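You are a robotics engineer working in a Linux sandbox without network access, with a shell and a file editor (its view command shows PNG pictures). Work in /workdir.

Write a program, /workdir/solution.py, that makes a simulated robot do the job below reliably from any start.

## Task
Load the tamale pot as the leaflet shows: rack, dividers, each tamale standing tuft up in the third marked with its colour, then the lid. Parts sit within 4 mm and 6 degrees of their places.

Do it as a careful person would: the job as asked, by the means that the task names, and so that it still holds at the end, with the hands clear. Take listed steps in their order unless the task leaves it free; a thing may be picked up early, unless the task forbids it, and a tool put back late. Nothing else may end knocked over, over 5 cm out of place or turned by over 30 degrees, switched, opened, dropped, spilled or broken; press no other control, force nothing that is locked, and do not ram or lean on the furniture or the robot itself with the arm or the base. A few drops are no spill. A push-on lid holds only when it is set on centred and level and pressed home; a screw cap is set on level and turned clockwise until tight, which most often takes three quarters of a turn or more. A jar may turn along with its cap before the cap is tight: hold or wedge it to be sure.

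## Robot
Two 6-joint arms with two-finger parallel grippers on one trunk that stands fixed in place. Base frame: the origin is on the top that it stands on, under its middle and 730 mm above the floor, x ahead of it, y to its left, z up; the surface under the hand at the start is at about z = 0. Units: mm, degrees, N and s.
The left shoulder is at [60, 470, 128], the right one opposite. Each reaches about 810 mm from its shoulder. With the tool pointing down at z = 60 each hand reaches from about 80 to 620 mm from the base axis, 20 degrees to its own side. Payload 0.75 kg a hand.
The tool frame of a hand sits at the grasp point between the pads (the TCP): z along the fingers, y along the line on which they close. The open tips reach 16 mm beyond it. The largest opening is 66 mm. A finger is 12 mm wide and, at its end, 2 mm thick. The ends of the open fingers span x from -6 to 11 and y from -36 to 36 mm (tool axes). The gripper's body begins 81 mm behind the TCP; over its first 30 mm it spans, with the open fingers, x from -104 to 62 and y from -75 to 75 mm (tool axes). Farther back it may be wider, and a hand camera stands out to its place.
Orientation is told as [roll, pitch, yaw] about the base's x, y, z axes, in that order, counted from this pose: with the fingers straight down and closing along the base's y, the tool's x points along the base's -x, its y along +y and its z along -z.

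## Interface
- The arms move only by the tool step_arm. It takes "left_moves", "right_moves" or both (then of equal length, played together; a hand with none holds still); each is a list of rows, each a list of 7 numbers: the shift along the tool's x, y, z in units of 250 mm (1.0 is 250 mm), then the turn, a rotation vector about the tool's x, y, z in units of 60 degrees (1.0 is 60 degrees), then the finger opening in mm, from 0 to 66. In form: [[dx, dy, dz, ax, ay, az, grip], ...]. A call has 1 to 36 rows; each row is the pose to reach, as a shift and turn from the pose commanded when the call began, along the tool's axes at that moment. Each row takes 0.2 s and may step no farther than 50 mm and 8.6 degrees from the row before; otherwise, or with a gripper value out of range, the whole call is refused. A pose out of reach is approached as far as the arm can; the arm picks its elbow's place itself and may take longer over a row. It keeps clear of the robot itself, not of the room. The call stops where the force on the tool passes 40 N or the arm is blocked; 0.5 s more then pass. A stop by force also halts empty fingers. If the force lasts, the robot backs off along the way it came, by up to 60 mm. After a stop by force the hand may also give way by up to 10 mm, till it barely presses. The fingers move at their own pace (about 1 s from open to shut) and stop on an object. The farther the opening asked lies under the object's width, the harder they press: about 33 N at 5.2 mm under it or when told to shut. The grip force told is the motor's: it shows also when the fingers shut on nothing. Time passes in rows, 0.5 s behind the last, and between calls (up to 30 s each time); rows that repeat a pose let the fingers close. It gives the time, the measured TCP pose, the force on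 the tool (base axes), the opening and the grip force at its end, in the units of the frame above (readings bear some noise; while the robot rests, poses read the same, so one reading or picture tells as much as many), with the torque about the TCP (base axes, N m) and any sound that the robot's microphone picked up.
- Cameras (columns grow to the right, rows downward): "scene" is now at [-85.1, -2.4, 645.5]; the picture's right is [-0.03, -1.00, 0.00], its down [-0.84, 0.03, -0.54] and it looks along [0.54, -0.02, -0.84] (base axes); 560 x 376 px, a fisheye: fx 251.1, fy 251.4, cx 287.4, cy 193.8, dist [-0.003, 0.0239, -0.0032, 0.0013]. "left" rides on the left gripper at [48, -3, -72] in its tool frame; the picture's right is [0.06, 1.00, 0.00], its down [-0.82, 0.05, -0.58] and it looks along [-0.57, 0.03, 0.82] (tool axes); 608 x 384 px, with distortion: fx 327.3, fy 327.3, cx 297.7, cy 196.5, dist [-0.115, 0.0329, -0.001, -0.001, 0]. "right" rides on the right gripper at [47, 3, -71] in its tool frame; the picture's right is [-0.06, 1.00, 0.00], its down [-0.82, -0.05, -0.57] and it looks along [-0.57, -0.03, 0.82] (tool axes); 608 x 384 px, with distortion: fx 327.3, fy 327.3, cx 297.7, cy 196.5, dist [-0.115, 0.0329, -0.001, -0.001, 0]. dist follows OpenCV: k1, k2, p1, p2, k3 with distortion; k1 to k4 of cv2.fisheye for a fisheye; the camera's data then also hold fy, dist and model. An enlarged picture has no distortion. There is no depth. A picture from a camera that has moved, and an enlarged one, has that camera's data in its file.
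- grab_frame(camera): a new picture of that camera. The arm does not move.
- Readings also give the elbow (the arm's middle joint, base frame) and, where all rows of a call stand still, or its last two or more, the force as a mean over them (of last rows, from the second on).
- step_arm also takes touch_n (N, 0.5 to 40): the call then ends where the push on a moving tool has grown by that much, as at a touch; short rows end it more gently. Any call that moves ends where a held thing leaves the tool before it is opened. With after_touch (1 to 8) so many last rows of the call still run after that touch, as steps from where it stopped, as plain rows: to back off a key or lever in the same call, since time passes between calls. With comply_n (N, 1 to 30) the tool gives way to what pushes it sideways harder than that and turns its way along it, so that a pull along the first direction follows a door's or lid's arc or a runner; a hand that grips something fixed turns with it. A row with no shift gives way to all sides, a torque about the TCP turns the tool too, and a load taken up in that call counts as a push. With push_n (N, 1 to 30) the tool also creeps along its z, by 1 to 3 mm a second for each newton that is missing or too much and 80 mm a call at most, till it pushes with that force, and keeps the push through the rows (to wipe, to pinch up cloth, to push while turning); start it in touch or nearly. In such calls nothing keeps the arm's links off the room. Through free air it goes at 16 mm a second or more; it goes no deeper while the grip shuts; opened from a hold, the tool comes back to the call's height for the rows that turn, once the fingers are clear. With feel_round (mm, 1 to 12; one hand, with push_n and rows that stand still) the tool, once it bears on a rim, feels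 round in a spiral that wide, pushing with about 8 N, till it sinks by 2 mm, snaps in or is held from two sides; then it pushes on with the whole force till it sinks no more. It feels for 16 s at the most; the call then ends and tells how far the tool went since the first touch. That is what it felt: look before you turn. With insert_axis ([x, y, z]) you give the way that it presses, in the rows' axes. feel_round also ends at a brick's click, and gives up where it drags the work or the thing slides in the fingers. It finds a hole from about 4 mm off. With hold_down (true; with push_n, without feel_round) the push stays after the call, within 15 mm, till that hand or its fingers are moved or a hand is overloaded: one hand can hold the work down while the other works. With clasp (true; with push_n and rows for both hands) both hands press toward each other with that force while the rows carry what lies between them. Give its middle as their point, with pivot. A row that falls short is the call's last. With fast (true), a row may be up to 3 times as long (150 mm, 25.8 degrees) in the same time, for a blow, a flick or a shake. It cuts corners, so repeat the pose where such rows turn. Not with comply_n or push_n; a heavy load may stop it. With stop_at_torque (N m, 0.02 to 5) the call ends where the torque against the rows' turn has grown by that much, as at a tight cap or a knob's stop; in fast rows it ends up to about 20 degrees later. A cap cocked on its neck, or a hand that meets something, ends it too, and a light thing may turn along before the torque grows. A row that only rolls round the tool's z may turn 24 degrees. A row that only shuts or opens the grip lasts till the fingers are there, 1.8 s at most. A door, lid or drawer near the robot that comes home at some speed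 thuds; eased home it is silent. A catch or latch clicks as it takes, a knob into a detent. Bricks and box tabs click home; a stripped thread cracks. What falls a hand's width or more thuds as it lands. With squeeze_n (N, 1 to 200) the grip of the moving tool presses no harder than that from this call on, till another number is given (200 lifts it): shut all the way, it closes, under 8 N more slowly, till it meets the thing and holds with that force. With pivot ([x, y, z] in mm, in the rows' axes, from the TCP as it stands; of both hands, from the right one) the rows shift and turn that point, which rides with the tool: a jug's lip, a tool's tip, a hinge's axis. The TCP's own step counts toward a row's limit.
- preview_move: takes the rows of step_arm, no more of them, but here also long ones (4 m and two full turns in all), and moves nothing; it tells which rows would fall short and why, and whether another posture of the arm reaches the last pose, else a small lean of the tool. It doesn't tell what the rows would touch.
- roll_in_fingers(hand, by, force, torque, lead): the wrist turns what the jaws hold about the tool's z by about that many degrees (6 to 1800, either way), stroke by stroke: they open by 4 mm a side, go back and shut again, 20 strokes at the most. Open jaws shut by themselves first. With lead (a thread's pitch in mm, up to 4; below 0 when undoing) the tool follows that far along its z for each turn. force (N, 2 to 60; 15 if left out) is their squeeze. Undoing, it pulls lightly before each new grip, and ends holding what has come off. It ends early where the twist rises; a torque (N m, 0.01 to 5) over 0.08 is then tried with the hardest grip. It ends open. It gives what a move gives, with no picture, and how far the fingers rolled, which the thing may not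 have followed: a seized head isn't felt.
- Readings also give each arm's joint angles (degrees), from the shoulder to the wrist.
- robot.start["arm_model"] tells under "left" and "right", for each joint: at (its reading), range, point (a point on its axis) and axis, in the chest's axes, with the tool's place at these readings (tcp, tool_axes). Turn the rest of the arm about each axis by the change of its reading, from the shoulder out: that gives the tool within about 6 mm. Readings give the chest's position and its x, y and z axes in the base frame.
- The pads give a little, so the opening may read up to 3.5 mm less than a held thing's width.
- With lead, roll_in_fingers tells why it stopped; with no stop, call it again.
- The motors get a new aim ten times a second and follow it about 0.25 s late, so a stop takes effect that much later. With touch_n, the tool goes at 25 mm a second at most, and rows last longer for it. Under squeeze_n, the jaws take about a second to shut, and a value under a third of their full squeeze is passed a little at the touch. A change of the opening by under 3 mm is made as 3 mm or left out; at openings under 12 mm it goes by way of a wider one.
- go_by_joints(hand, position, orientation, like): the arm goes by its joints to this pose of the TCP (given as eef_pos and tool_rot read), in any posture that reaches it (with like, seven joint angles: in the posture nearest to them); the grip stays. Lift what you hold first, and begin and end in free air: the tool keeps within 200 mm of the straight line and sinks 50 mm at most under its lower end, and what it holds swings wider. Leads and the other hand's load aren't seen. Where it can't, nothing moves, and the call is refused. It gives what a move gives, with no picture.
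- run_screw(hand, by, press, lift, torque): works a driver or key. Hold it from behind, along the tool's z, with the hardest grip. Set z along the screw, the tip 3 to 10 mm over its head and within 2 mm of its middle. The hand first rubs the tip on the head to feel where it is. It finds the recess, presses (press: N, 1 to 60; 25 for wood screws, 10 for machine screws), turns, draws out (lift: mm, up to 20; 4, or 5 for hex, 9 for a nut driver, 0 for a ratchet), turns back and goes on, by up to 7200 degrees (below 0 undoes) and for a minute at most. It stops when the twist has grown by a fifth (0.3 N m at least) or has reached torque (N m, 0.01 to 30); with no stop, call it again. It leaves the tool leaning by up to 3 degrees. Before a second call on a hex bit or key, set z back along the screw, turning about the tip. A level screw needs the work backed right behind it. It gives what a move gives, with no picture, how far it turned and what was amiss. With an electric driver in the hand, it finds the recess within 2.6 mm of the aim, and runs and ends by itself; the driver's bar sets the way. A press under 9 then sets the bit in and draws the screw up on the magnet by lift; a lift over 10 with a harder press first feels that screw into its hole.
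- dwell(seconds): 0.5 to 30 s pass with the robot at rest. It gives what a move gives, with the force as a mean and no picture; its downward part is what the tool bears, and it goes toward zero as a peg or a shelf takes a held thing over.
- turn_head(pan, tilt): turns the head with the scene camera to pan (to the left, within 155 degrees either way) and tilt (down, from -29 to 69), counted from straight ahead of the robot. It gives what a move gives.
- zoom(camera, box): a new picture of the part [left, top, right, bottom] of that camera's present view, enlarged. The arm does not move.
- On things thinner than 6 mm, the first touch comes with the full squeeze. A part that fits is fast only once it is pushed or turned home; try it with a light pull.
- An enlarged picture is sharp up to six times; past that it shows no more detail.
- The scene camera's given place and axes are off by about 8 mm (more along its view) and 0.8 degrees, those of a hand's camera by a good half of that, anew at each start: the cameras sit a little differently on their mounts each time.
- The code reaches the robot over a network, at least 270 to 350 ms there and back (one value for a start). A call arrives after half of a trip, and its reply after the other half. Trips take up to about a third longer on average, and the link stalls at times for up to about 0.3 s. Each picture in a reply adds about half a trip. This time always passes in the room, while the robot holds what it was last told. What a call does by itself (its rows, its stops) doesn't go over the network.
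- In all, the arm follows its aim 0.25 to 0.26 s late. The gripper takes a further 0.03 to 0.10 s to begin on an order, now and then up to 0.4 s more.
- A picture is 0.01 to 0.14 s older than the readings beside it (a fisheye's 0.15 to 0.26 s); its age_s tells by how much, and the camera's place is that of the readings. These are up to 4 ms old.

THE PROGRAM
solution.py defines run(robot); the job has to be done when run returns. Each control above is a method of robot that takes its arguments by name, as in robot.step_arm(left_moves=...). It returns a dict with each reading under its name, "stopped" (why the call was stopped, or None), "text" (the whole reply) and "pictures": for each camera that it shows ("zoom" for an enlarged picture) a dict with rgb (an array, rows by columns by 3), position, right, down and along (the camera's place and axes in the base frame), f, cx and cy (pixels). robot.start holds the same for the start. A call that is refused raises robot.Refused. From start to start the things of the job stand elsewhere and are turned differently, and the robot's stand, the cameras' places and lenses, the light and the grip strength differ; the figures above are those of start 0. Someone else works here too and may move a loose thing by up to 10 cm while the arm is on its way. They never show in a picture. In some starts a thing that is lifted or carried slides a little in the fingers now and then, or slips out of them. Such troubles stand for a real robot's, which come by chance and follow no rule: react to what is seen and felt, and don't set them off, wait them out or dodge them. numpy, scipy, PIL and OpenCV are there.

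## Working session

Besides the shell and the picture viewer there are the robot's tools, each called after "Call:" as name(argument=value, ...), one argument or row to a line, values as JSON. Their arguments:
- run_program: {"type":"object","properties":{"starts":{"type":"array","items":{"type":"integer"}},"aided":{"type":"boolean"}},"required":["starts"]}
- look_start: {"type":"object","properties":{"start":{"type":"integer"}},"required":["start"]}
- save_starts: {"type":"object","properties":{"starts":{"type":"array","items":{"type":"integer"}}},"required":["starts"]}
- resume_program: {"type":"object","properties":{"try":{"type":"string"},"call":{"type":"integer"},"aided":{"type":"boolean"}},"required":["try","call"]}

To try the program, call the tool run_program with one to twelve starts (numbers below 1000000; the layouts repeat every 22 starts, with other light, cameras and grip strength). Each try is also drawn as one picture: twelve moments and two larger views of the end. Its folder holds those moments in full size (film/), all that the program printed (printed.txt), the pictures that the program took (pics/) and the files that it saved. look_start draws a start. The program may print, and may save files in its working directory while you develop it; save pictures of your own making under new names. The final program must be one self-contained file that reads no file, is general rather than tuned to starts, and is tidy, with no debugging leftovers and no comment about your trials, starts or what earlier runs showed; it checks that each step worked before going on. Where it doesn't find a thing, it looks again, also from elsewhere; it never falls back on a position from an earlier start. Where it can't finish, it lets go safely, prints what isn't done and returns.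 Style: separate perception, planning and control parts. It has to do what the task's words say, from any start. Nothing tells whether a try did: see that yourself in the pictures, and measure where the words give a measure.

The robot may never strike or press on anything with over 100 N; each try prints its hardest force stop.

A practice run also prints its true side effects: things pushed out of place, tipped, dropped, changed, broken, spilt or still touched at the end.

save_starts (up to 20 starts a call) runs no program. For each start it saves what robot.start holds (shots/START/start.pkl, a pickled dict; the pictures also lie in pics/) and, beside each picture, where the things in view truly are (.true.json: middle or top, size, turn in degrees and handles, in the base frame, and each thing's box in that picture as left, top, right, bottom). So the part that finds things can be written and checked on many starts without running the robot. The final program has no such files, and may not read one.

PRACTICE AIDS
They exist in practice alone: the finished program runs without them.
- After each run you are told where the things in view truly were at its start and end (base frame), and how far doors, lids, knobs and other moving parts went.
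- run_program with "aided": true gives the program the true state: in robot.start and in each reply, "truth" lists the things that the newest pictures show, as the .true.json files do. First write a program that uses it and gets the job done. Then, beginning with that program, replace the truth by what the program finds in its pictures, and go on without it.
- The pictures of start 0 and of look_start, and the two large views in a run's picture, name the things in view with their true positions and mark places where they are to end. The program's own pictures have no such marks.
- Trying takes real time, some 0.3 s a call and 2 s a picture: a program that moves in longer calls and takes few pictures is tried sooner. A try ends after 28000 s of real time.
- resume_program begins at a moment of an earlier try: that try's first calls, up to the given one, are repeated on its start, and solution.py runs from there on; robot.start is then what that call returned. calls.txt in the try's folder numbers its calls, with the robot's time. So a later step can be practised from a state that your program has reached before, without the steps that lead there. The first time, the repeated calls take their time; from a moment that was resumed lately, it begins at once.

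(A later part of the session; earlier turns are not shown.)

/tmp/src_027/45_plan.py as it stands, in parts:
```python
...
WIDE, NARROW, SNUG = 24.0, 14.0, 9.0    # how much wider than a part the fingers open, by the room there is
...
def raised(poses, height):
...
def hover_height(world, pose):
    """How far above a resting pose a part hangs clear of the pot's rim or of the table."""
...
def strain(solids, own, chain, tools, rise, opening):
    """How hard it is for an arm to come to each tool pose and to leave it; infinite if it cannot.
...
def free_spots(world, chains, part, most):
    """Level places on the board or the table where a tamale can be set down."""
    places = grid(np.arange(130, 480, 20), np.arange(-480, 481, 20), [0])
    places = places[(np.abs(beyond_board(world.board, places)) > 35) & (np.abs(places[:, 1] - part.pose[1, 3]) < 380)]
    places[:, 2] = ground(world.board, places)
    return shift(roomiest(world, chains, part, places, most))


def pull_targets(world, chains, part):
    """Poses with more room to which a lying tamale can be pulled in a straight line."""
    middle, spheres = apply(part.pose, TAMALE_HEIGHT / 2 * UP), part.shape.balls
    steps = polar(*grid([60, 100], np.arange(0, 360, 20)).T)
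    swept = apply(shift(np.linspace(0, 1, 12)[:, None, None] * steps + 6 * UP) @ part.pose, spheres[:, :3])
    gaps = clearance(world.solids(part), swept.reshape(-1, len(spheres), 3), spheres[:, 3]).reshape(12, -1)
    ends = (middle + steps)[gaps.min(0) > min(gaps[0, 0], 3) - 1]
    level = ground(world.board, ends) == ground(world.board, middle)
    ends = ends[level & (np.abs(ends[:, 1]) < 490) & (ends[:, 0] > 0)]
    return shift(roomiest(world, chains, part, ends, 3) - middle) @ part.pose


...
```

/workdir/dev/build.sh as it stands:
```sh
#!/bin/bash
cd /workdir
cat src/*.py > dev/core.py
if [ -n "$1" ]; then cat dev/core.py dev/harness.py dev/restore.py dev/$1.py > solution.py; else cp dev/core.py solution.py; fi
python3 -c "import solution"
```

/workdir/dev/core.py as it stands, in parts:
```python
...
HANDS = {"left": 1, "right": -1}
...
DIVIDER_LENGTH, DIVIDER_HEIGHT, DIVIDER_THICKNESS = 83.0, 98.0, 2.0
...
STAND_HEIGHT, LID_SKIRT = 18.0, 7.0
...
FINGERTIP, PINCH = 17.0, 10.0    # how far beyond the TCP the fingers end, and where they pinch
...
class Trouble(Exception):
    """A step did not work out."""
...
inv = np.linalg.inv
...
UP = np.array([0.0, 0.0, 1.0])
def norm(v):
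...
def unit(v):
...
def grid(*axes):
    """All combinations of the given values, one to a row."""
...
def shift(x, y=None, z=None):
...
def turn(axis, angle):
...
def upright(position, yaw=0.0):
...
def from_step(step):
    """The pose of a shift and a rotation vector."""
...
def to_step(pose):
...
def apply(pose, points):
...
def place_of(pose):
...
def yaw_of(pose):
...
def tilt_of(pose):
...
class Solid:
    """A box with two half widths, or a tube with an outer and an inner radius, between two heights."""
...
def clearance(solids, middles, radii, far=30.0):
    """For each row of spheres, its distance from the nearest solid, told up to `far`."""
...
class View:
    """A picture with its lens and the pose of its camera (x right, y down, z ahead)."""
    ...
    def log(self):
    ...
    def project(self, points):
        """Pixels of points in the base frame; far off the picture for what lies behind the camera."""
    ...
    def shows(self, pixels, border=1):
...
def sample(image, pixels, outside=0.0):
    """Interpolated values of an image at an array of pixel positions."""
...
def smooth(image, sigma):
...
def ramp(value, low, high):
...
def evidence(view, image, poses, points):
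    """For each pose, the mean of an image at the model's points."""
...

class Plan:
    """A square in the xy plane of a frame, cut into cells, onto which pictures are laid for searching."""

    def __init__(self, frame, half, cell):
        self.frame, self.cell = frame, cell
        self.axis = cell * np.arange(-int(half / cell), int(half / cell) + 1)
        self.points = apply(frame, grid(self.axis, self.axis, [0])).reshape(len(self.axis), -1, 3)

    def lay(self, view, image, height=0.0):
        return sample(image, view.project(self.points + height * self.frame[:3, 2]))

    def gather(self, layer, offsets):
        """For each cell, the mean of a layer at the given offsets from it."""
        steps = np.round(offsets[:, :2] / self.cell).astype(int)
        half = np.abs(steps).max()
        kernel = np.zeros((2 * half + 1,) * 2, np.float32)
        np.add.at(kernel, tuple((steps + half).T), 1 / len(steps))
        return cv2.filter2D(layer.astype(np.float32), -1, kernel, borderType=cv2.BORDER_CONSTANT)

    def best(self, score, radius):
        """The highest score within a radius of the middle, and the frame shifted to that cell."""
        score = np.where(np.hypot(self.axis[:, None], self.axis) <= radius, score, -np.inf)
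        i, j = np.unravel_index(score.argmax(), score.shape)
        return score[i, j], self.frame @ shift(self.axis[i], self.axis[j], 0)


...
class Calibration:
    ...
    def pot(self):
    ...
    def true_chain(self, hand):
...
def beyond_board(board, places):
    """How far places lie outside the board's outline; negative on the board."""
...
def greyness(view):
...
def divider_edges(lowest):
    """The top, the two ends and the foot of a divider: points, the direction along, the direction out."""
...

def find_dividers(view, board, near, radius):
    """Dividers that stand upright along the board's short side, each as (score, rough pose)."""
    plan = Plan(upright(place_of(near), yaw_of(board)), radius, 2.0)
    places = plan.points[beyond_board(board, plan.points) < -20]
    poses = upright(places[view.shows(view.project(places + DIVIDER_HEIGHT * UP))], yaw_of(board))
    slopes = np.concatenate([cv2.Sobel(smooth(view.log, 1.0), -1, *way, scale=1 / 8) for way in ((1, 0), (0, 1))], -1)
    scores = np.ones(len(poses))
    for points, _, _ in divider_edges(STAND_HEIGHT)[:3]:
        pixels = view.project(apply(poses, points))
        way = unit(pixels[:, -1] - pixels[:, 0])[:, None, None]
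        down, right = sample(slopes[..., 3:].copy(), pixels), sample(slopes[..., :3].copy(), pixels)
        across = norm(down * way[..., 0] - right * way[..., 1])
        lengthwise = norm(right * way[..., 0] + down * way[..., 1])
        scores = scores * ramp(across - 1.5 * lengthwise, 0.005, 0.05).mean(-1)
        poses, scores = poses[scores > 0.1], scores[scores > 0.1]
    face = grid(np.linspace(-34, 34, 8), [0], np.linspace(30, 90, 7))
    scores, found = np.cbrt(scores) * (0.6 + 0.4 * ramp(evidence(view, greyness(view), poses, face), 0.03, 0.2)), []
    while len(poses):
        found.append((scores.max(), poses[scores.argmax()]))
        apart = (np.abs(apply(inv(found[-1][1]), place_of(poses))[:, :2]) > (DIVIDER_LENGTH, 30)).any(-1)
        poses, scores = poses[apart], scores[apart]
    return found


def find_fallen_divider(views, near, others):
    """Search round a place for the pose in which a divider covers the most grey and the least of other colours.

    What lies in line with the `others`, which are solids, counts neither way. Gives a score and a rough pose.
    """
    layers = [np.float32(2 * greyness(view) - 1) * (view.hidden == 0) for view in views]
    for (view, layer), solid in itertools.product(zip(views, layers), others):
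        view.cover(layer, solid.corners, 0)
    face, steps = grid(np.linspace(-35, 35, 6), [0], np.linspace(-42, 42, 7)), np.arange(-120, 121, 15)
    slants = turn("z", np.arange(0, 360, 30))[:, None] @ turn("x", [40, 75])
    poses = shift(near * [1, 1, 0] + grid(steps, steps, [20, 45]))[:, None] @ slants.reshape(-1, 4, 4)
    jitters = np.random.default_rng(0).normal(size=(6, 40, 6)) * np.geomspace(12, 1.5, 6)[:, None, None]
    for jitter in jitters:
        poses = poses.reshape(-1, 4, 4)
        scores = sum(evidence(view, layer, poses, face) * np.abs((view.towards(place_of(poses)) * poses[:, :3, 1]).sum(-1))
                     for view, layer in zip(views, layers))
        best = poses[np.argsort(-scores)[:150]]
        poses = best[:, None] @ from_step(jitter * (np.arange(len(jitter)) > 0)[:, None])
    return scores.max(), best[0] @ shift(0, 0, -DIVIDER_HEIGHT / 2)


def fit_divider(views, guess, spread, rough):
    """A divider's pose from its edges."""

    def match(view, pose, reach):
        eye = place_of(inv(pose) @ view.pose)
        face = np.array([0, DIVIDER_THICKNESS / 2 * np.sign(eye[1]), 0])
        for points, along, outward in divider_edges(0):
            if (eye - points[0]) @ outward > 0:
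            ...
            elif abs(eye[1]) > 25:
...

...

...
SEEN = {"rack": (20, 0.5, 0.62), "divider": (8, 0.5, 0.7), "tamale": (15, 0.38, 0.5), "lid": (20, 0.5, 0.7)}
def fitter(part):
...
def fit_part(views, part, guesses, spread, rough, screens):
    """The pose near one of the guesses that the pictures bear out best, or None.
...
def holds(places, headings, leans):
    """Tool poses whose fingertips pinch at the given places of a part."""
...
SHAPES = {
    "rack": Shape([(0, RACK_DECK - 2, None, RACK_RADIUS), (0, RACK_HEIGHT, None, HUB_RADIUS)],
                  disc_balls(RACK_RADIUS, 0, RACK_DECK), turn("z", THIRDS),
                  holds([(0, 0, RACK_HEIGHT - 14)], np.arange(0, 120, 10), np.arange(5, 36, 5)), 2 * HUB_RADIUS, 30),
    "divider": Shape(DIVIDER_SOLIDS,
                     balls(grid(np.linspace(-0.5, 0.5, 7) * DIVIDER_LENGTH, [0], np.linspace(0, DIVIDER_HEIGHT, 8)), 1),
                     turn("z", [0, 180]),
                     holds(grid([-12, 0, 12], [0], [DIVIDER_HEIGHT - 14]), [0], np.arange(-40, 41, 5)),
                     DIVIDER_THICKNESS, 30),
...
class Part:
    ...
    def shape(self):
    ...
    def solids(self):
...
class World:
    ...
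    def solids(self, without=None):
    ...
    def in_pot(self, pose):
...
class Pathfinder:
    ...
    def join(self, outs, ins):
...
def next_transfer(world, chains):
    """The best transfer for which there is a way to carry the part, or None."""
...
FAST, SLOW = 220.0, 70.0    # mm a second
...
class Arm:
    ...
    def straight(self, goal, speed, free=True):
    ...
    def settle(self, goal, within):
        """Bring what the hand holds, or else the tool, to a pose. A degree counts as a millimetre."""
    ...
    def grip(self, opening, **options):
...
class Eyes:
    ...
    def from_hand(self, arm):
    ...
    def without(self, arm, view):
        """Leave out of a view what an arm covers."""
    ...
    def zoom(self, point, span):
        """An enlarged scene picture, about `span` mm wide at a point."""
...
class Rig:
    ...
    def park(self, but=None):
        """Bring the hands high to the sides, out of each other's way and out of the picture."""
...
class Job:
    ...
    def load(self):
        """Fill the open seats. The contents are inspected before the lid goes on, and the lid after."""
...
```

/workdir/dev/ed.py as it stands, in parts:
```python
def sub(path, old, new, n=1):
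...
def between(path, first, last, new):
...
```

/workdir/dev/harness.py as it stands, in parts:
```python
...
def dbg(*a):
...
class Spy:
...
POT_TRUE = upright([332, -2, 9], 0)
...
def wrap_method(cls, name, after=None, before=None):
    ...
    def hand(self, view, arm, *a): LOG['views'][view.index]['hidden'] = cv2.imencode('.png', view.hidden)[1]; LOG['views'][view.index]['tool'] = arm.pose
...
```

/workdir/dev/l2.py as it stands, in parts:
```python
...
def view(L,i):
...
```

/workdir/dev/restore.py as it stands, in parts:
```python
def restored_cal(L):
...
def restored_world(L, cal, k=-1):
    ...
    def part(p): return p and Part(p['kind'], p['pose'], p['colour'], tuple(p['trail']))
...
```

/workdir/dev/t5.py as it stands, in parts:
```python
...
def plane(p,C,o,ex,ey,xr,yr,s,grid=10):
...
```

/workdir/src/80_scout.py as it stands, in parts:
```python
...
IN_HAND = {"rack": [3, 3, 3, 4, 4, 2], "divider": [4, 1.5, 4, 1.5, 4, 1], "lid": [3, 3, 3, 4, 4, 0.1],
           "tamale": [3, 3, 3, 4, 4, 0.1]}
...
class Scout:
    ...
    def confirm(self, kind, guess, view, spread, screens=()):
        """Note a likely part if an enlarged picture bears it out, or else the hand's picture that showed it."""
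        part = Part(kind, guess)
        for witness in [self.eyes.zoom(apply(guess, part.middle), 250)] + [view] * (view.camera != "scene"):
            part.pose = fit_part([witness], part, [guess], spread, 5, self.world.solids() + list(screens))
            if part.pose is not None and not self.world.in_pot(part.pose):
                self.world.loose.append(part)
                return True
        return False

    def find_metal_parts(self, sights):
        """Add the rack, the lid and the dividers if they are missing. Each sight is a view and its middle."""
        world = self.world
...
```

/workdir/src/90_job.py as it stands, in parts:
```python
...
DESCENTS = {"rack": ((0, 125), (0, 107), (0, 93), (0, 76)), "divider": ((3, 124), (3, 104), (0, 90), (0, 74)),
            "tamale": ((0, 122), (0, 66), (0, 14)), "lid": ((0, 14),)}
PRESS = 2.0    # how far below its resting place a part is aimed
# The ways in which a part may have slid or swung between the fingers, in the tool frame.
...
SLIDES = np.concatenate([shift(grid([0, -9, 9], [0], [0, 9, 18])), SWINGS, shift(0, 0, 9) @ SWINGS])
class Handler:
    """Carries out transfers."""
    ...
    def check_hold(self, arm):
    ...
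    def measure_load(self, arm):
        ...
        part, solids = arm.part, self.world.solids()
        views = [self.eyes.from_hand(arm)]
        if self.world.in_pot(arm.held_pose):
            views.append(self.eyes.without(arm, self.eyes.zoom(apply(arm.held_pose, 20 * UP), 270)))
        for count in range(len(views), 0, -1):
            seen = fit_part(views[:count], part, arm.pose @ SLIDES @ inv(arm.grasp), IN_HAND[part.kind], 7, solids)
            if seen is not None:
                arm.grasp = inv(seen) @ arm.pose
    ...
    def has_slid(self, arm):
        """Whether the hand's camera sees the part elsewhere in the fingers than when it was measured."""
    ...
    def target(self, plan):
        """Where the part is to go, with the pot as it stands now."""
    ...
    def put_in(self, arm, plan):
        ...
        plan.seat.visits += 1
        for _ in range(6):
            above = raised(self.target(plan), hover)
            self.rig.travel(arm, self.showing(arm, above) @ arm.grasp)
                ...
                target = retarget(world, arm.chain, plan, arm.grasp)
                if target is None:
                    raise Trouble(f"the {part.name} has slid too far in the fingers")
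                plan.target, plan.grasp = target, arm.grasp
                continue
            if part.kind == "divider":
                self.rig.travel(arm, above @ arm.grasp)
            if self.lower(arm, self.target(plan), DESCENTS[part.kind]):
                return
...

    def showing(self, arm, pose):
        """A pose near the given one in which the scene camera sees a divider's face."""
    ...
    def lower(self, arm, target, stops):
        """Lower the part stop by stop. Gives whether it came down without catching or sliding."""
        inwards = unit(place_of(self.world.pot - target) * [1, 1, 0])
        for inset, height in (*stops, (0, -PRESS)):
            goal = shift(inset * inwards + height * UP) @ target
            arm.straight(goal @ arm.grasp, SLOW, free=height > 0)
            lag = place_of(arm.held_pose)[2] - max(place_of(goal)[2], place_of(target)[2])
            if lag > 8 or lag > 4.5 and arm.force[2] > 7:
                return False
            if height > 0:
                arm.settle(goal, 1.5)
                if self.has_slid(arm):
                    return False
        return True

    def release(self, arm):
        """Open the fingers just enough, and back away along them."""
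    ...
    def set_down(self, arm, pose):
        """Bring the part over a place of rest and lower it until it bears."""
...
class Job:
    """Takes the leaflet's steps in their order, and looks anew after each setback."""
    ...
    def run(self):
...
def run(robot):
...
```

View /tmp/m.png

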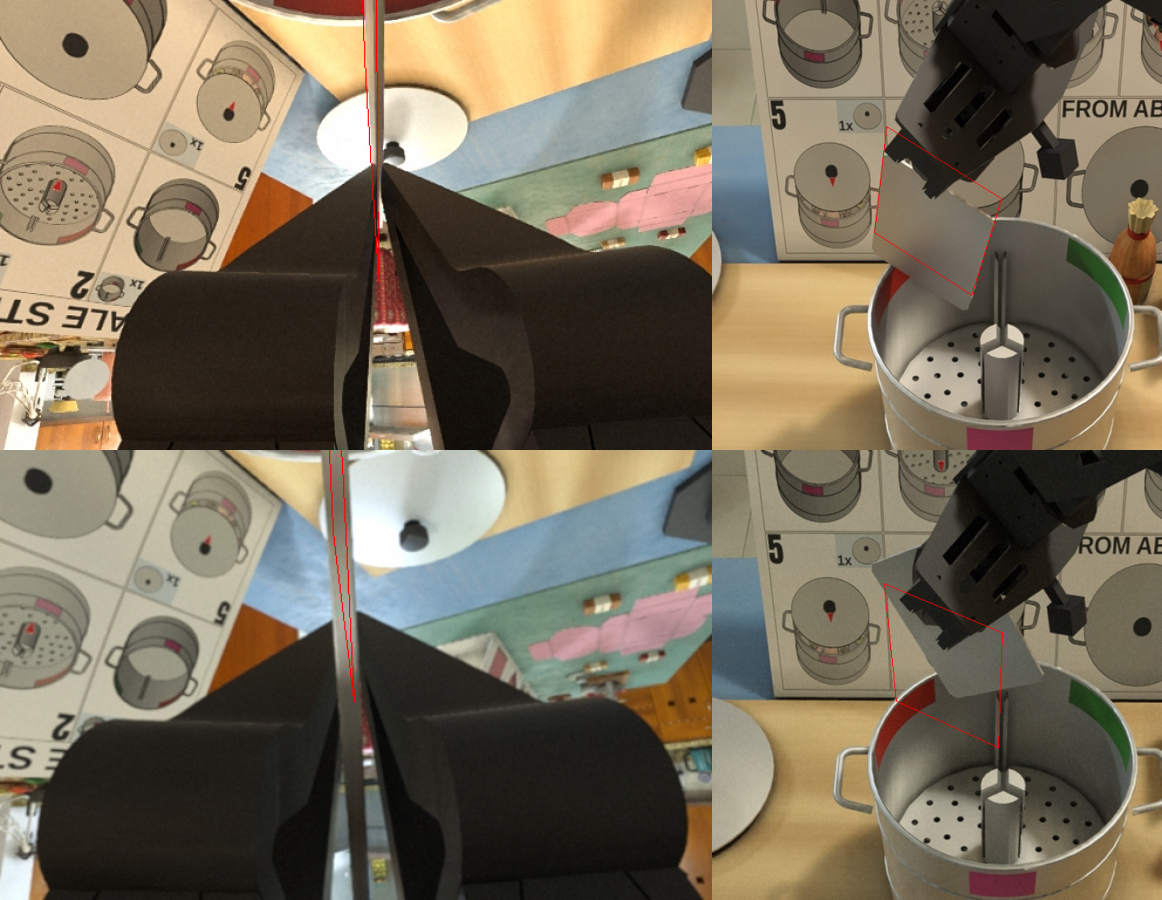

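```bash
cd /workdir; export OMP_NUM_THREADS=1; cat > dev/t60.py <<'E'
from fd import *
import core
runs=sorted(glob.glob('/workdir/runs/030_*'))+sorted(glob.glob('/workdir/runs/027_*'))
res={}
for d in runs:
    L=pickle.load(open(d+'/log.pkl','rb')); cal=restored_cal(L); row=[]
    for depth in (14,20,26,32):
        w=restored_world(L,cal,0); chains={h:cal.true_chain(h) for h in HANDS}
        SHAPES['divider'].grasps=holds(grid([-12,0,12],[0],[DIVIDER_HEIGHT-depth]),[0],np.arange(-40,41,5))
        out=[]
        for k in range(4):
            p=next_transfer(w,chains)
            if p is None: out.append('none'); break
            if k: out.append('%s%.1f/%.0f'%(p.hand[0],p.cost,180-tilt_of(p.grasp)))
            w.loose.remove(p.part); p.part.pose=w.pot@p.seat.pose; p.seat.part=p.part
        row.append(' '.join(out))
    print(d[-3:],' | '.join(row),flush=True)
E
cd dev; timeout 550 python3 t60.py
```

```text
154 r4.4/35 r4.4/35 r3.5/5 | r4.4/35 r4.5/35 r3.7/5 | r4.8/30 r4.8/30 r3.7/0 | r4.9/30 r4.9/30 r3.8/0
155 r4.3/35 r4.4/35 r3.5/5 | r4.4/35 r4.5/35 r3.6/0 | r4.5/30 r4.6/30 r3.7/0 | r4.8/30 r4.8/30 r3.8/0
156 r4.7/40 r4.8/40 r3.6/5 | r5.0/40 r5.2/35 r3.8/5 | r5.1/35 r5.1/35 r4.0/15 | r5.4/35 r6.1/35 r4.1/10
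157 r4.4/35 r4.5/35 r3.5/5 | r4.4/35 r4.5/35 r3.7/5 | r4.8/35 r5.0/35 r3.8/0 | r4.9/30 r5.0/30 r3.9/0
158 r4.6/40 r4.8/40 r3.6/5 | r4.6/35 r4.8/35 r3.7/5 | r4.9/35 r5.0/35 r3.9/15 | r5.3/35 r5.3/35 r4.0/0
159 r4.5/35 r4.5/35 r3.5/5 | r4.5/35 r4.6/35 r3.7/5 | r4.9/35 r4.9/35 r3.8/0 | r5.1/30 r5.1/30 r3.9/0
160 r4.6/40 r4.6/35 r3.5/5 | r4.5/35 r4.6/35 r3.7/5 | r4.9/35 r4.9/35 r3.8/0 | r5.1/30 r5.2/30 r3.9/0
161 r4.4/35 r4.4/35 r3.5/5 | r4.4/35 r4.5/35 r3.7/5 | r4.8/30 r4.8/30 r3.7/0 | r4.9/30 r4.9/30 r3.8/0
162 r4.4/35 r4.4/35 r3.5/5 | r4.4/35 r4.5/35 r3.7/5 | r4.7/30 r4.7/30 r3.7/0 | r4.8/30 r4.9/30 r3.8/0
163 r4.6/40 r4.8/40 r3.6/5 | r4.8/35 r4.9/35 r3.7/5 | r5.0/35 r5.0/35 r4.0/15 | r5.3/35 r5.3/35 r4.0/0
164 r4.5/35 r4.5/35 r3.5/5 | r4.5/35 r4.6/35 r3.7/5 | r4.9/35 r4.9/35 r3.8/0 | r5.0/30 r5.1/30 r3.9/0
165 r4.5/35 r4.5/35 r3.5/5 | r4.5/35 r4.5/35 r3.7/5 | r4.9/35 r4.9/35 r3.8/0 | r5.0/30 r5.0/30 r3.8/0
101 r4.6/40 r4.7/40 r3.6/5 | r4.6/35 r4.6/35 r3.7/5 | r4.9/35 r4.9/35 r3.9/0 | r5.3/35 r5.3/35 r3.9/0
103 r4.5/40 r4.7/40 r3.6/5 | r4.5/35 r4.7/35 r3.7/5 | r4.9/35 r4.9/35 r3.9/0 | r5.2/30 r5.3/35 r3.9/0
110 r4.4/35 r4.4/35 r3.5/5 | r4.4/35 r4.5/35 r3.6/0 | r4.6/30 r4.6/30 r3.7/0 | r4.8/30 r4.8/30 r3.8/0
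111 r4.3/35 r4.3/35 r3.5/5 | r4.4/35 r4.4/35 r3.6/0 | r4.5/30 r4.5/30 r3.7/0 | r4.7/30 r4.8/30 r3.8/0
113 r4.4/35 r4.5/35 r3.5/5 | r4.4/35 r4.5/35 r3.7/5 | r4.8/30 r5.0/35 r3.8/0 | r4.9/30 r5.0/30 r3.9/0
114 r4.6/40 r4.8/40 r3.6/5 | r4.6/35 r4.8/35 r3.7/5 | r4.9/35 r5.0/35 r3.9/15 | r5.3/35 r5.3/35 r4.0/0
117 r4.4/35 r4.5/35 r3.5/5 | r4.4/35 r4.5/35 r3.7/5 | r4.8/35 r4.8/35 r3.8/0 | r4.9/30 r5.0/30 r3.8/0
118 r4.5/35 r4.5/35 r3.5/5 | r4.5/35 r4.5/35 r3.7/5 | r4.8/35 r4.8/35 r3.8/0 | r4.9/30 r5.0/30 r3.8/0
```

```bash
cd /workdir; grep -h "confirm \(rack\|lid\)" runs/01[89]*/debug.txt runs/0{2,3}*/debug.txt | python3 -c "
import sys,re,numpy as np
G={}
for l in sys.stdin:
    m=re.search(r'confirm (\w+) (NONE )?(\d+) ([\d.]+) x(\d+) d \[([^\]]*)\].*err \[([^\]]*)\]',l)
    if not m: continue
    e=np.array(m[7].split(),float)
    G.setdefault((m[1],np.abs(e).max()<8),[]).append((float(m[4]),int(m[3])))
for k,v in G.items(): v.sort(); print(k,len(v),v[:10] if k[1] else v[-10:])
"
mkdir -p dev/wip; python3 - <<'E'
import sys; sys.path.insert(0,'dev')
from ed import sub, between
s=open('src/26_parts.py').read()
a=s.index('def find_fallen_divider'); b=s.index('def fit_divider')
open('dev/wip/fallen.py','w').write(s[a:b])
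between('src/26_parts.py','def find_dividers','def fit_divider','''def outlined(view, poses, edges):
    """Those poses of a divider in which the picture shows each of the given edges, and how well it does."""
    slopes = np.concatenate([cv2.Sobel(smooth(view.log, 1.0), -1, *way, scale=1 / 8) for way in ((1, 0), (0, 1))], -1)
    scores = np.ones(len(poses))
    for points, _, _ in edges:
        pixels = view.project(apply(poses, points))
        way = unit(pixels[:, -1] - pixels[:, 0])[:, None, None]
        down, right = sample(slopes[..., 3:].copy(), pixels), sample(slopes[..., :3].copy(), pixels)
        across = norm(down * way[..., 0] - right * way[..., 1])
        lengthwise = norm(right * way[..., 0] + down * way[..., 1])
        scores = scores * ramp(across - 1.5 * lengthwise, 0.005, 0.05).mean(-1)
        poses, scores = poses[scores > 0.1], scores[scores > 0.1]
    face = grid(np.linspace(-34, 34, 8), [0], np.linspace(30, 90, 7))
    return poses, np.cbrt(scores) * (0.6 + 0.4 * ramp(evidence(view, greyness(view), poses, face), 0.03, 0.2))


def find_dividers(view, board, near, radius):
    """Dividers that stand upright along the board's short side, each as (score, rough pose)."""
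    plan = Plan(upright(place_of(near), yaw_of(board)), radius, 2.0)
    places = plan.points[beyond_board(board, plan.points) < -20]
    poses = upright(places[view.shows(view.project(places + DIVIDER_HEIGHT * UP))], yaw_of(board))
    return peaks(*outlined(view, poses, divider_edges(STAND_HEIGHT)[:3]), [DIVIDER_LENGTH, 30, 1, 1, 1, 1])


def find_held_divider(view, pose):
    """The likeliest poses of a divider that may have slid or swung within its plane."""
    middle = shift(0, 0, DIVIDER_HEIGHT / 2)
    moves = grid(np.arange(-36, 37, 2), [0], np.arange(-36, 55, 2), [0], np.arange(-51, 52, 3), [0])
    found = peaks(*outlined(view, pose @ middle @ from_step(moves) @ inv(middle), divider_edges(0)[1:]), 7)
    return [pose for _, pose in itertools.islice(found, 8)]


''')
sub('src/20_view.py','''class Plan:
''','''def peaks(poses, scores, spacing):
    """Pairs of a score and a pose, the best first, each farther from the better ones than a step of `spacing`."""
    while len(poses):
        best = poses[scores.argmax()]
        yield scores.max(), best
        distinct = (np.abs(to_step(inv(best) @ poses)) > spacing).any(-1)
        poses, scores = poses[distinct], scores[distinct]


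class Plan:
''')
sub('src/40_shapes.py','[DIVIDER_HEIGHT - 14]), [0], np.arange(-40, 41, 5))','[DIVIDER_HEIGHT - 26]), [0], np.arange(-40, 41, 5))')
E
cat > dev/t61.py <<'E'
from fd import *
def mkview(v):
    pic=dict(v['pic']); pic['rgb']=cv2.imdecode(pic['rgb'],1)[...,::-1].copy(); u=View(v['camera'],pic); u.pose=v['pose']
    if 'hidden' in v: u.hidden=cv2.imdecode(v['hidden'],0)
    return u
if __name__=='__main__':
  n=0; errs=[]
  for d in sorted(sum([glob.glob('/workdir/runs/%s*'%p) for p in sys.argv[1:]],[])):
    L=pickle.load(open(d+'/log.pkl','rb'))
    for k,f in enumerate(L['fits']):
        if f['caller']!='measure_load2' or f['kind']!='divider': continue
        views=[mkview(L['views'][i]) for i in f['views']]; screens=[Solid(np.float64(s[0]),*s[1:]) for s in f['screens']]
        T=[t for t in L['views'][f['views'][1]]['truth'] or [] if t['name']=='divider' and t['centre'][2]>150]
        if not T: continue
        F=POT_TRUE@inv(f['pot']); t0=time.time(); G=find_held_divider(views[1],f['guess']); t1=time.time()
        e=lambda p: apply(F@p,[0,0,49])-T[0]['centre']
        fits=[fit_divider(views,g,f['spread'],7) for g in [f['guess']]+G[:0]]
        p=fit_part(views,Part('divider',f['guess']),[f['guess'],*G],f['spread'],7,screens)
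        n+=1; errs.append(norm(e(p)) if p is not None else 99)
        if p is None or norm(e(p))>4.5 or not G or norm(e(G[0]))>7 or norm(e(f['guess']))>10: print(d[-12:],k,'guess',e(f['guess']),'old',e(f['pose']),'%.2f'%f['share'],'top',G and e(G[0]),'new',p is not None and e(p),'tilt',p is not None and round(tilt_of(p),1),T[0]['tilt'],'%.2fs'%(t1-t0),flush=True)
  print(n,np.percentile(errs,[50,90,99,100]))
E
cat src/*.py > dev/core.py; cd dev; export OMP_NUM_THREADS=1; (timeout 560 python3 t61.py 030 027 019 021 > /tmp/a.txt 2>&1 &  timeout 560 python3 t61.py 022 023 024 025 > /tmp/b.txt 2>&1; wait); cat /tmp/a.txt /tmp/b.txt
```

```text
('rack', np.True_) 123 [(0.86, 88), (0.86, 88), (0.87, 89), (0.87, 89), (0.87, 89), (0.87, 89), (0.87, 89), (0.87, 89), (0.88, 90), (0.88, 90)]
('lid', np.True_) 199 [(0.81, 34), (0.85, 44), (0.85, 56), (0.85, 56), (0.86, 51), (0.86, 51), (0.87, 46), (0.87, 48), (0.87, 62), (0.87, 67)]
s/019_start6 11 guess [-3.72 -8.17 13.59] old [ 1.65  0.17 -2.97] 0.94 top [ 1.25  0.5  -4.42] new [ 1.83  0.23 -3.25] tilt 1.4 1 0.21s
/021_start22 19 guess [3.37 6.72 8.42] old [-0.12  0.02 -1.24] 0.99 top [-0.6  -0.25 -1.56] new [-0.13  0.02 -1.23] tilt 3.1 3 0.29s
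/021_start41 19 guess [-5.17 -9.03  1.53] old [-0.89 -0.3  -0.69] 0.85 top [-0.16 -0.38 -2.47] new [-0.84 -0.3  -0.72] tilt 0.3 0 0.31s
030_start156 12 guess [  5.03  12.06 -38.34] old [  4.2    9.75 -44.24] 0.60 top [-1.83  0.22 -2.22] new [-1.42  0.07 -0.84] tilt 36.6 37 0.25s
030_start156 13 guess [  4.99   8.44 -44.78] old [  3.21   6.25 -45.2 ] 0.60 top [ 0.26 -0.16 -2.74] new [ 2.29  0.26 -3.86] tilt 39.2 39 0.25s
030_start156 14 guess [  3.69   6.33 -45.74] old [  0.52   1.56 -58.54] 0.64 top [ 0.89  1.04 -1.73] new [ 0.02  0.43 -1.76] tilt 40.9 40 0.26s
030_start157 11 guess [-5.19 -8.89 23.9 ] old [ 1.1  -3.63 14.21] 0.57 top [ 0.01 -0.01 -4.  ] new [ 1.31  0.1  -3.18] tilt 12.9 13 0.25s
030_start163 19 guess [-5.9 -9.1 -0.8] old [-0.78  0.05 -0.4 ] 0.95 top [-0.96 -0.41 -0.77] new [-0.77  0.05 -0.41] tilt 0.7 1 0.22s
120 [1.33 2.56 3.69 4.49]
/022_start57 15 guess [-1.07 -3.79  2.67] old [-1.61 -0.49  1.25] 0.84 top [-3.06 -0.33  0.67] new [-3.57 -0.74  3.3 ] tilt 1.1 0 0.28s
/023_start64 15 guess [ 1.47 -4.97 18.61] old [-2.31  0.04  3.36] 0.83 top [-1.4   0.19  0.58] new [-0.56  0.15 -0.48] tilt 0.2 0 0.27s
/023_start67 11 guess [-2.33 -7.   18.13] old [-3.8  -7.84 -1.33] 0.52 top [ 1.69 -0.03 -3.86] new [ 1.32  0.5  -1.98] tilt 1.1 1 0.28s
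/024_start77 19 guess [ -3.65 -11.57  -0.56] old [-0.12 -0.34 -0.58] 0.99 top [ 3.36  0.53 -4.62] new [-0.08 -0.33 -0.62] tilt 0.5 0 0.23s
/025_start91 15 guess [ 2.08 -1.12  1.34] old [ 2.09  0.38 -4.87] 0.94 top [ 1.07  0.58 -4.66] new [ 2.05  0.38 -4.82] tilt 1.2 1 0.23s
107 [1.37 2.69 4.88 5.25]
```

```bash
cd /workdir; grep -H "measure_load. \(rack\|lid\)" runs/01[89]*/debug.txt runs/0{2,3}*/debug.txt | python3 -c "
import sys,re,numpy as np
n=0
for l in sys.stdin:
    m=re.search(r'(rack|lid) (NONE )?(\d+) ([\d.]+) x(\d+) d \[([^\]]*)\].*err \[([^\]]*)\]',l)
    if not m: continue
    n+=1
    d=np.array(m[6].split(),float); e=np.array(m[7].split(),float)
    if m[2] or np.abs(e).max()>4 or abs(d[2])>6 or np.abs(d[3:5]).max()>5: print(l.strip()[5:200].replace('/debug.txt',''))
print(n)
"
python3 - <<'E'
import sys; sys.path.insert(0,'dev')
from ed import sub, between
between('src/80_scout.py','        part = Part(kind, guess)\n','    def find_metal_parts','''        part = Part(kind, guess)
        for witness in [self.eyes.zoom(apply(guess, part.middle), 250)] + [view] * (view.camera != "scene"):
            witness.screens = self.world.solids() + list(screens)
            fit = fitter(part)([witness], guess, spread, 5)
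            if fit.support > 25 and fit.share > SEEN[kind][2] and not self.world.in_pot(fit.pose):
                self.world.loose.append(Part(kind, fit.pose))
                return True
        return False

''')
sub('src/90_job.py','''        views = [self.eyes.from_hand(arm)]
        if self.world.in_pot(arm.held_pose):
            views.append(self.eyes.without(arm, self.eyes.zoom(apply(arm.held_pose, 20 * UP), 270)))
        for count in range(len(views), 0, -1):
            seen = fit_part(views[:count], part, arm.pose @ SLIDES @ inv(arm.grasp), IN_HAND[part.kind], 7, solids)
''','''        views, held = [self.eyes.from_hand(arm)], arm.held_pose
        if self.world.in_pot(held):
            views.append(self.eyes.without(arm, self.eyes.zoom(apply(held, 20 * UP), 270)))
        if part.kind == "divider":
            guesses = [held, *(pose for view in views[1:] for pose in find_held_divider(view, held))]
        else:
            guesses = arm.pose @ SLIDES @ inv(arm.grasp)
        for count in range(len(views), 0, -1):
            seen = fit_part(views[:count], part, guesses, IN_HAND[part.kind], 7, solids)
''')
sub('src/90_job.py','''                if target is None:
                    raise Trouble(f"the {part.name} has slid too far in the fingers")
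                plan.target, plan.grasp = target, arm.grasp
                continue
''','''                if target is None:
                    self.regrasp(arm, plan)
                else:
                    plan.target, plan.grasp = target, arm.grasp
                continue
''')
sub('src/90_job.py','''    def showing(self, arm, pose):''','''    def regrasp(self, arm, plan):
        """Stand a divider on its foot, let it settle between loosened fingers, and take the planned hold anew."""
        rest = regrasp_spot(self.world, arm.chain, plan, arm.grasp) if plan.part.kind == "divider" else None
        if rest is None:
            raise Trouble(f"the {plan.part.name} has slid too far in the fingers")
        self.set_down(arm, rest)
        arm.grip(arm.width + SNUG)
        arm.straight(rest @ plan.grasp, SLOW, free=False)
        arm.grip(0)
        self.check_hold(arm)
        arm.grasp = inv(rest) @ arm.pose
        arm.straight(raised(arm.pose, float(hover_height(self.world, rest))), SLOW)

    def showing(self, arm, pose):''')
between('src/90_job.py','        inwards = unit(place_of(self.world.pot - target)','    def release','''        inwards = unit(place_of(self.world.pot - target) * [1, 1, 0])
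        for inset, height in (*stops, (0, -PRESS)):
            goal = shift(inset * inwards + height * UP) @ target
            arm.straight(goal @ arm.grasp, SLOW, free=height > 0)
            lag = place_of(arm.held_pose)[2] - max(place_of(goal)[2], place_of(target)[2])
            if lag > 8 or lag > 4.5 and arm.force[2] > 7:
                return False
            if height > 0:
                arm.settle(goal, 1.5)
                if place_of(arm.held_pose - goal)[2] > 4 or self.has_slid(arm):
                    return False
        return True

''')
sub('src/45_plan.py','''def pull_targets(world''','''def regrasp_spot(world, chain, plan, grasp):
    """A free place where a part can stand while the hand changes from a grasp to the planned one, or None."""
    spots = free_spots(world, {plan.hand: chain}, plan.part, 8)
    poses = (spots[:, None] @ turn("z", np.arange(0, 360, 30))).reshape(-1, 4, 4)
    rise, opening = hover_height(world, poses), plan.shape.width + SNUG
    costs = sum(strain(world.solids(), [], chain, poses @ hold, rise, opening) for hold in (grasp, plan.grasp))
    return poses[costs.argmin()] if np.isfinite(costs).any() else None


def pull_targets(world''')
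sub('src/45_plan.py','where a tamale can be set down','where a part can be set down')
E
grep -n "free_spots" -A6 src/45_plan.py | sed -n 1,10p
```

```text
171
111:def free_spots(world, chains, part, most):
112-    """Level places on the board or the table where a part can be set down."""
113-    places = grid(np.arange(130, 480, 20), np.arange(-480, 481, 20), [0])
114-    places = places[(np.abs(beyond_board(world.board, places)) > 35) & (np.abs(places[:, 1] - part.pose[1, 3]) < 380)]
115-    places[:, 2] = ground(world.board, places)
116-    return shift(roomiest(world, chains, part, places, most))
117-
--
121:    spots = free_spots(world, {plan.hand: chain}, plan.part, 8)
122-    poses = (spots[:, None] @ turn("z", np.arange(0, 360, 30))).reshape(-1, 4, 4)
```

```bash
cd /workdir; python3 - <<'E'
import sys; sys.path.insert(0,'dev')
from ed import sub, between
between('src/45_plan.py','def regrasp_spot','def pull_targets','''def regrasp_spot(world, chain, plan, grasp):
    """A free place where a part can stand while the hand changes from a grasp to the planned one, or None."""
    spots, spheres, solids = free_spots(world, {plan.hand: chain}, plan.part, 8), plan.shape.balls, world.solids()
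    poses = (spots[:, None] @ turn("z", np.arange(0, 360, 30))).reshape(-1, 4, 4)
    rise, opening = hover_height(world, poses), plan.shape.width + SNUG
    costs = sum(strain(solids, [], chain, poses @ hold, rise, opening) for hold in (grasp, plan.grasp))
    costs[clearance(solids, apply(raised(poses, 6), spheres[:, :3]), spheres[:, 3]) < 4] = np.inf
    return poses[costs.argmin()] if np.isfinite(costs).any() else None


''')
sub('src/90_job.py','''        for _ in range(6):
            above''','''        for aside in TRIES * (part.kind == "divider"):
            above''')
sub('src/90_job.py','''self.lower(arm, self.target(plan), DESCENTS''','''self.lower(arm, self.target(plan) @ shift(0, aside, 0), DESCENTS''')
sub('src/90_job.py','''PRESS = 2.0 ''','''TRIES = np.array([0, 0, 0, 1.5, -1.5, 3, -3])    # how far aside a divider is aimed at each try to find its slots
PRESS = 2.0 ''')
E
cat > dev/slide.py <<'E'

# ---- a divider taken askew without the program knowing (development only) ----
def work(spy):
    seed = int(abs(spy.start['right_eef_pos'][0]) * 10 + abs(spy.start['left_eef_pos'][0]) * 1000)
    rng = np.random.default_rng(seed); job = Job(spy); old_take, old_re = Handler.take, retarget
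    def take(self, arm, plan):
        if plan.part.kind != 'divider' or rng.random() < 0.2: return old_take(self, arm, plan)
        nominal = plan.grasp; pinch = nominal @ shift(0, 0, PINCH)
        up, swing = rng.uniform(5, 22), rng.uniform(-20, 20)
        plan.grasp = shift(rng.uniform(-8, 8), 0, up) @ pinch @ turn('y', swing) @ shift(0, 0, -PINCH)
        dbg('ASKEW', up, swing); old_take(self, arm, plan); plan.grasp = arm.grasp = nominal
    def re(*a):
        r = old_re(*a); forced = rng.random() < 0.7; dbg('RETARGET', r is not None, 'forced none' * forced)
        return None if forced else r
    Handler.take = take; globals()['retarget'] = re
    wrap_method(Handler, 'regrasp', lambda self, r, *a: dbg('REGRASPED'), lambda self, *a: dbg('REGRASP'))
    old_next = globals()['next_transfer']
    class Enough(BaseException): pass
    def nt(world, chains):
        if all(s.part for s in world.seats[:4]): raise Enough()
        return old_next(world, chains)
    globals()['next_transfer'] = nt
    try: job.run()
    except Enough: print('DIVIDERS IN'); job.rig.park()
E
dev/build.sh slide
```

```text
(no output)
```

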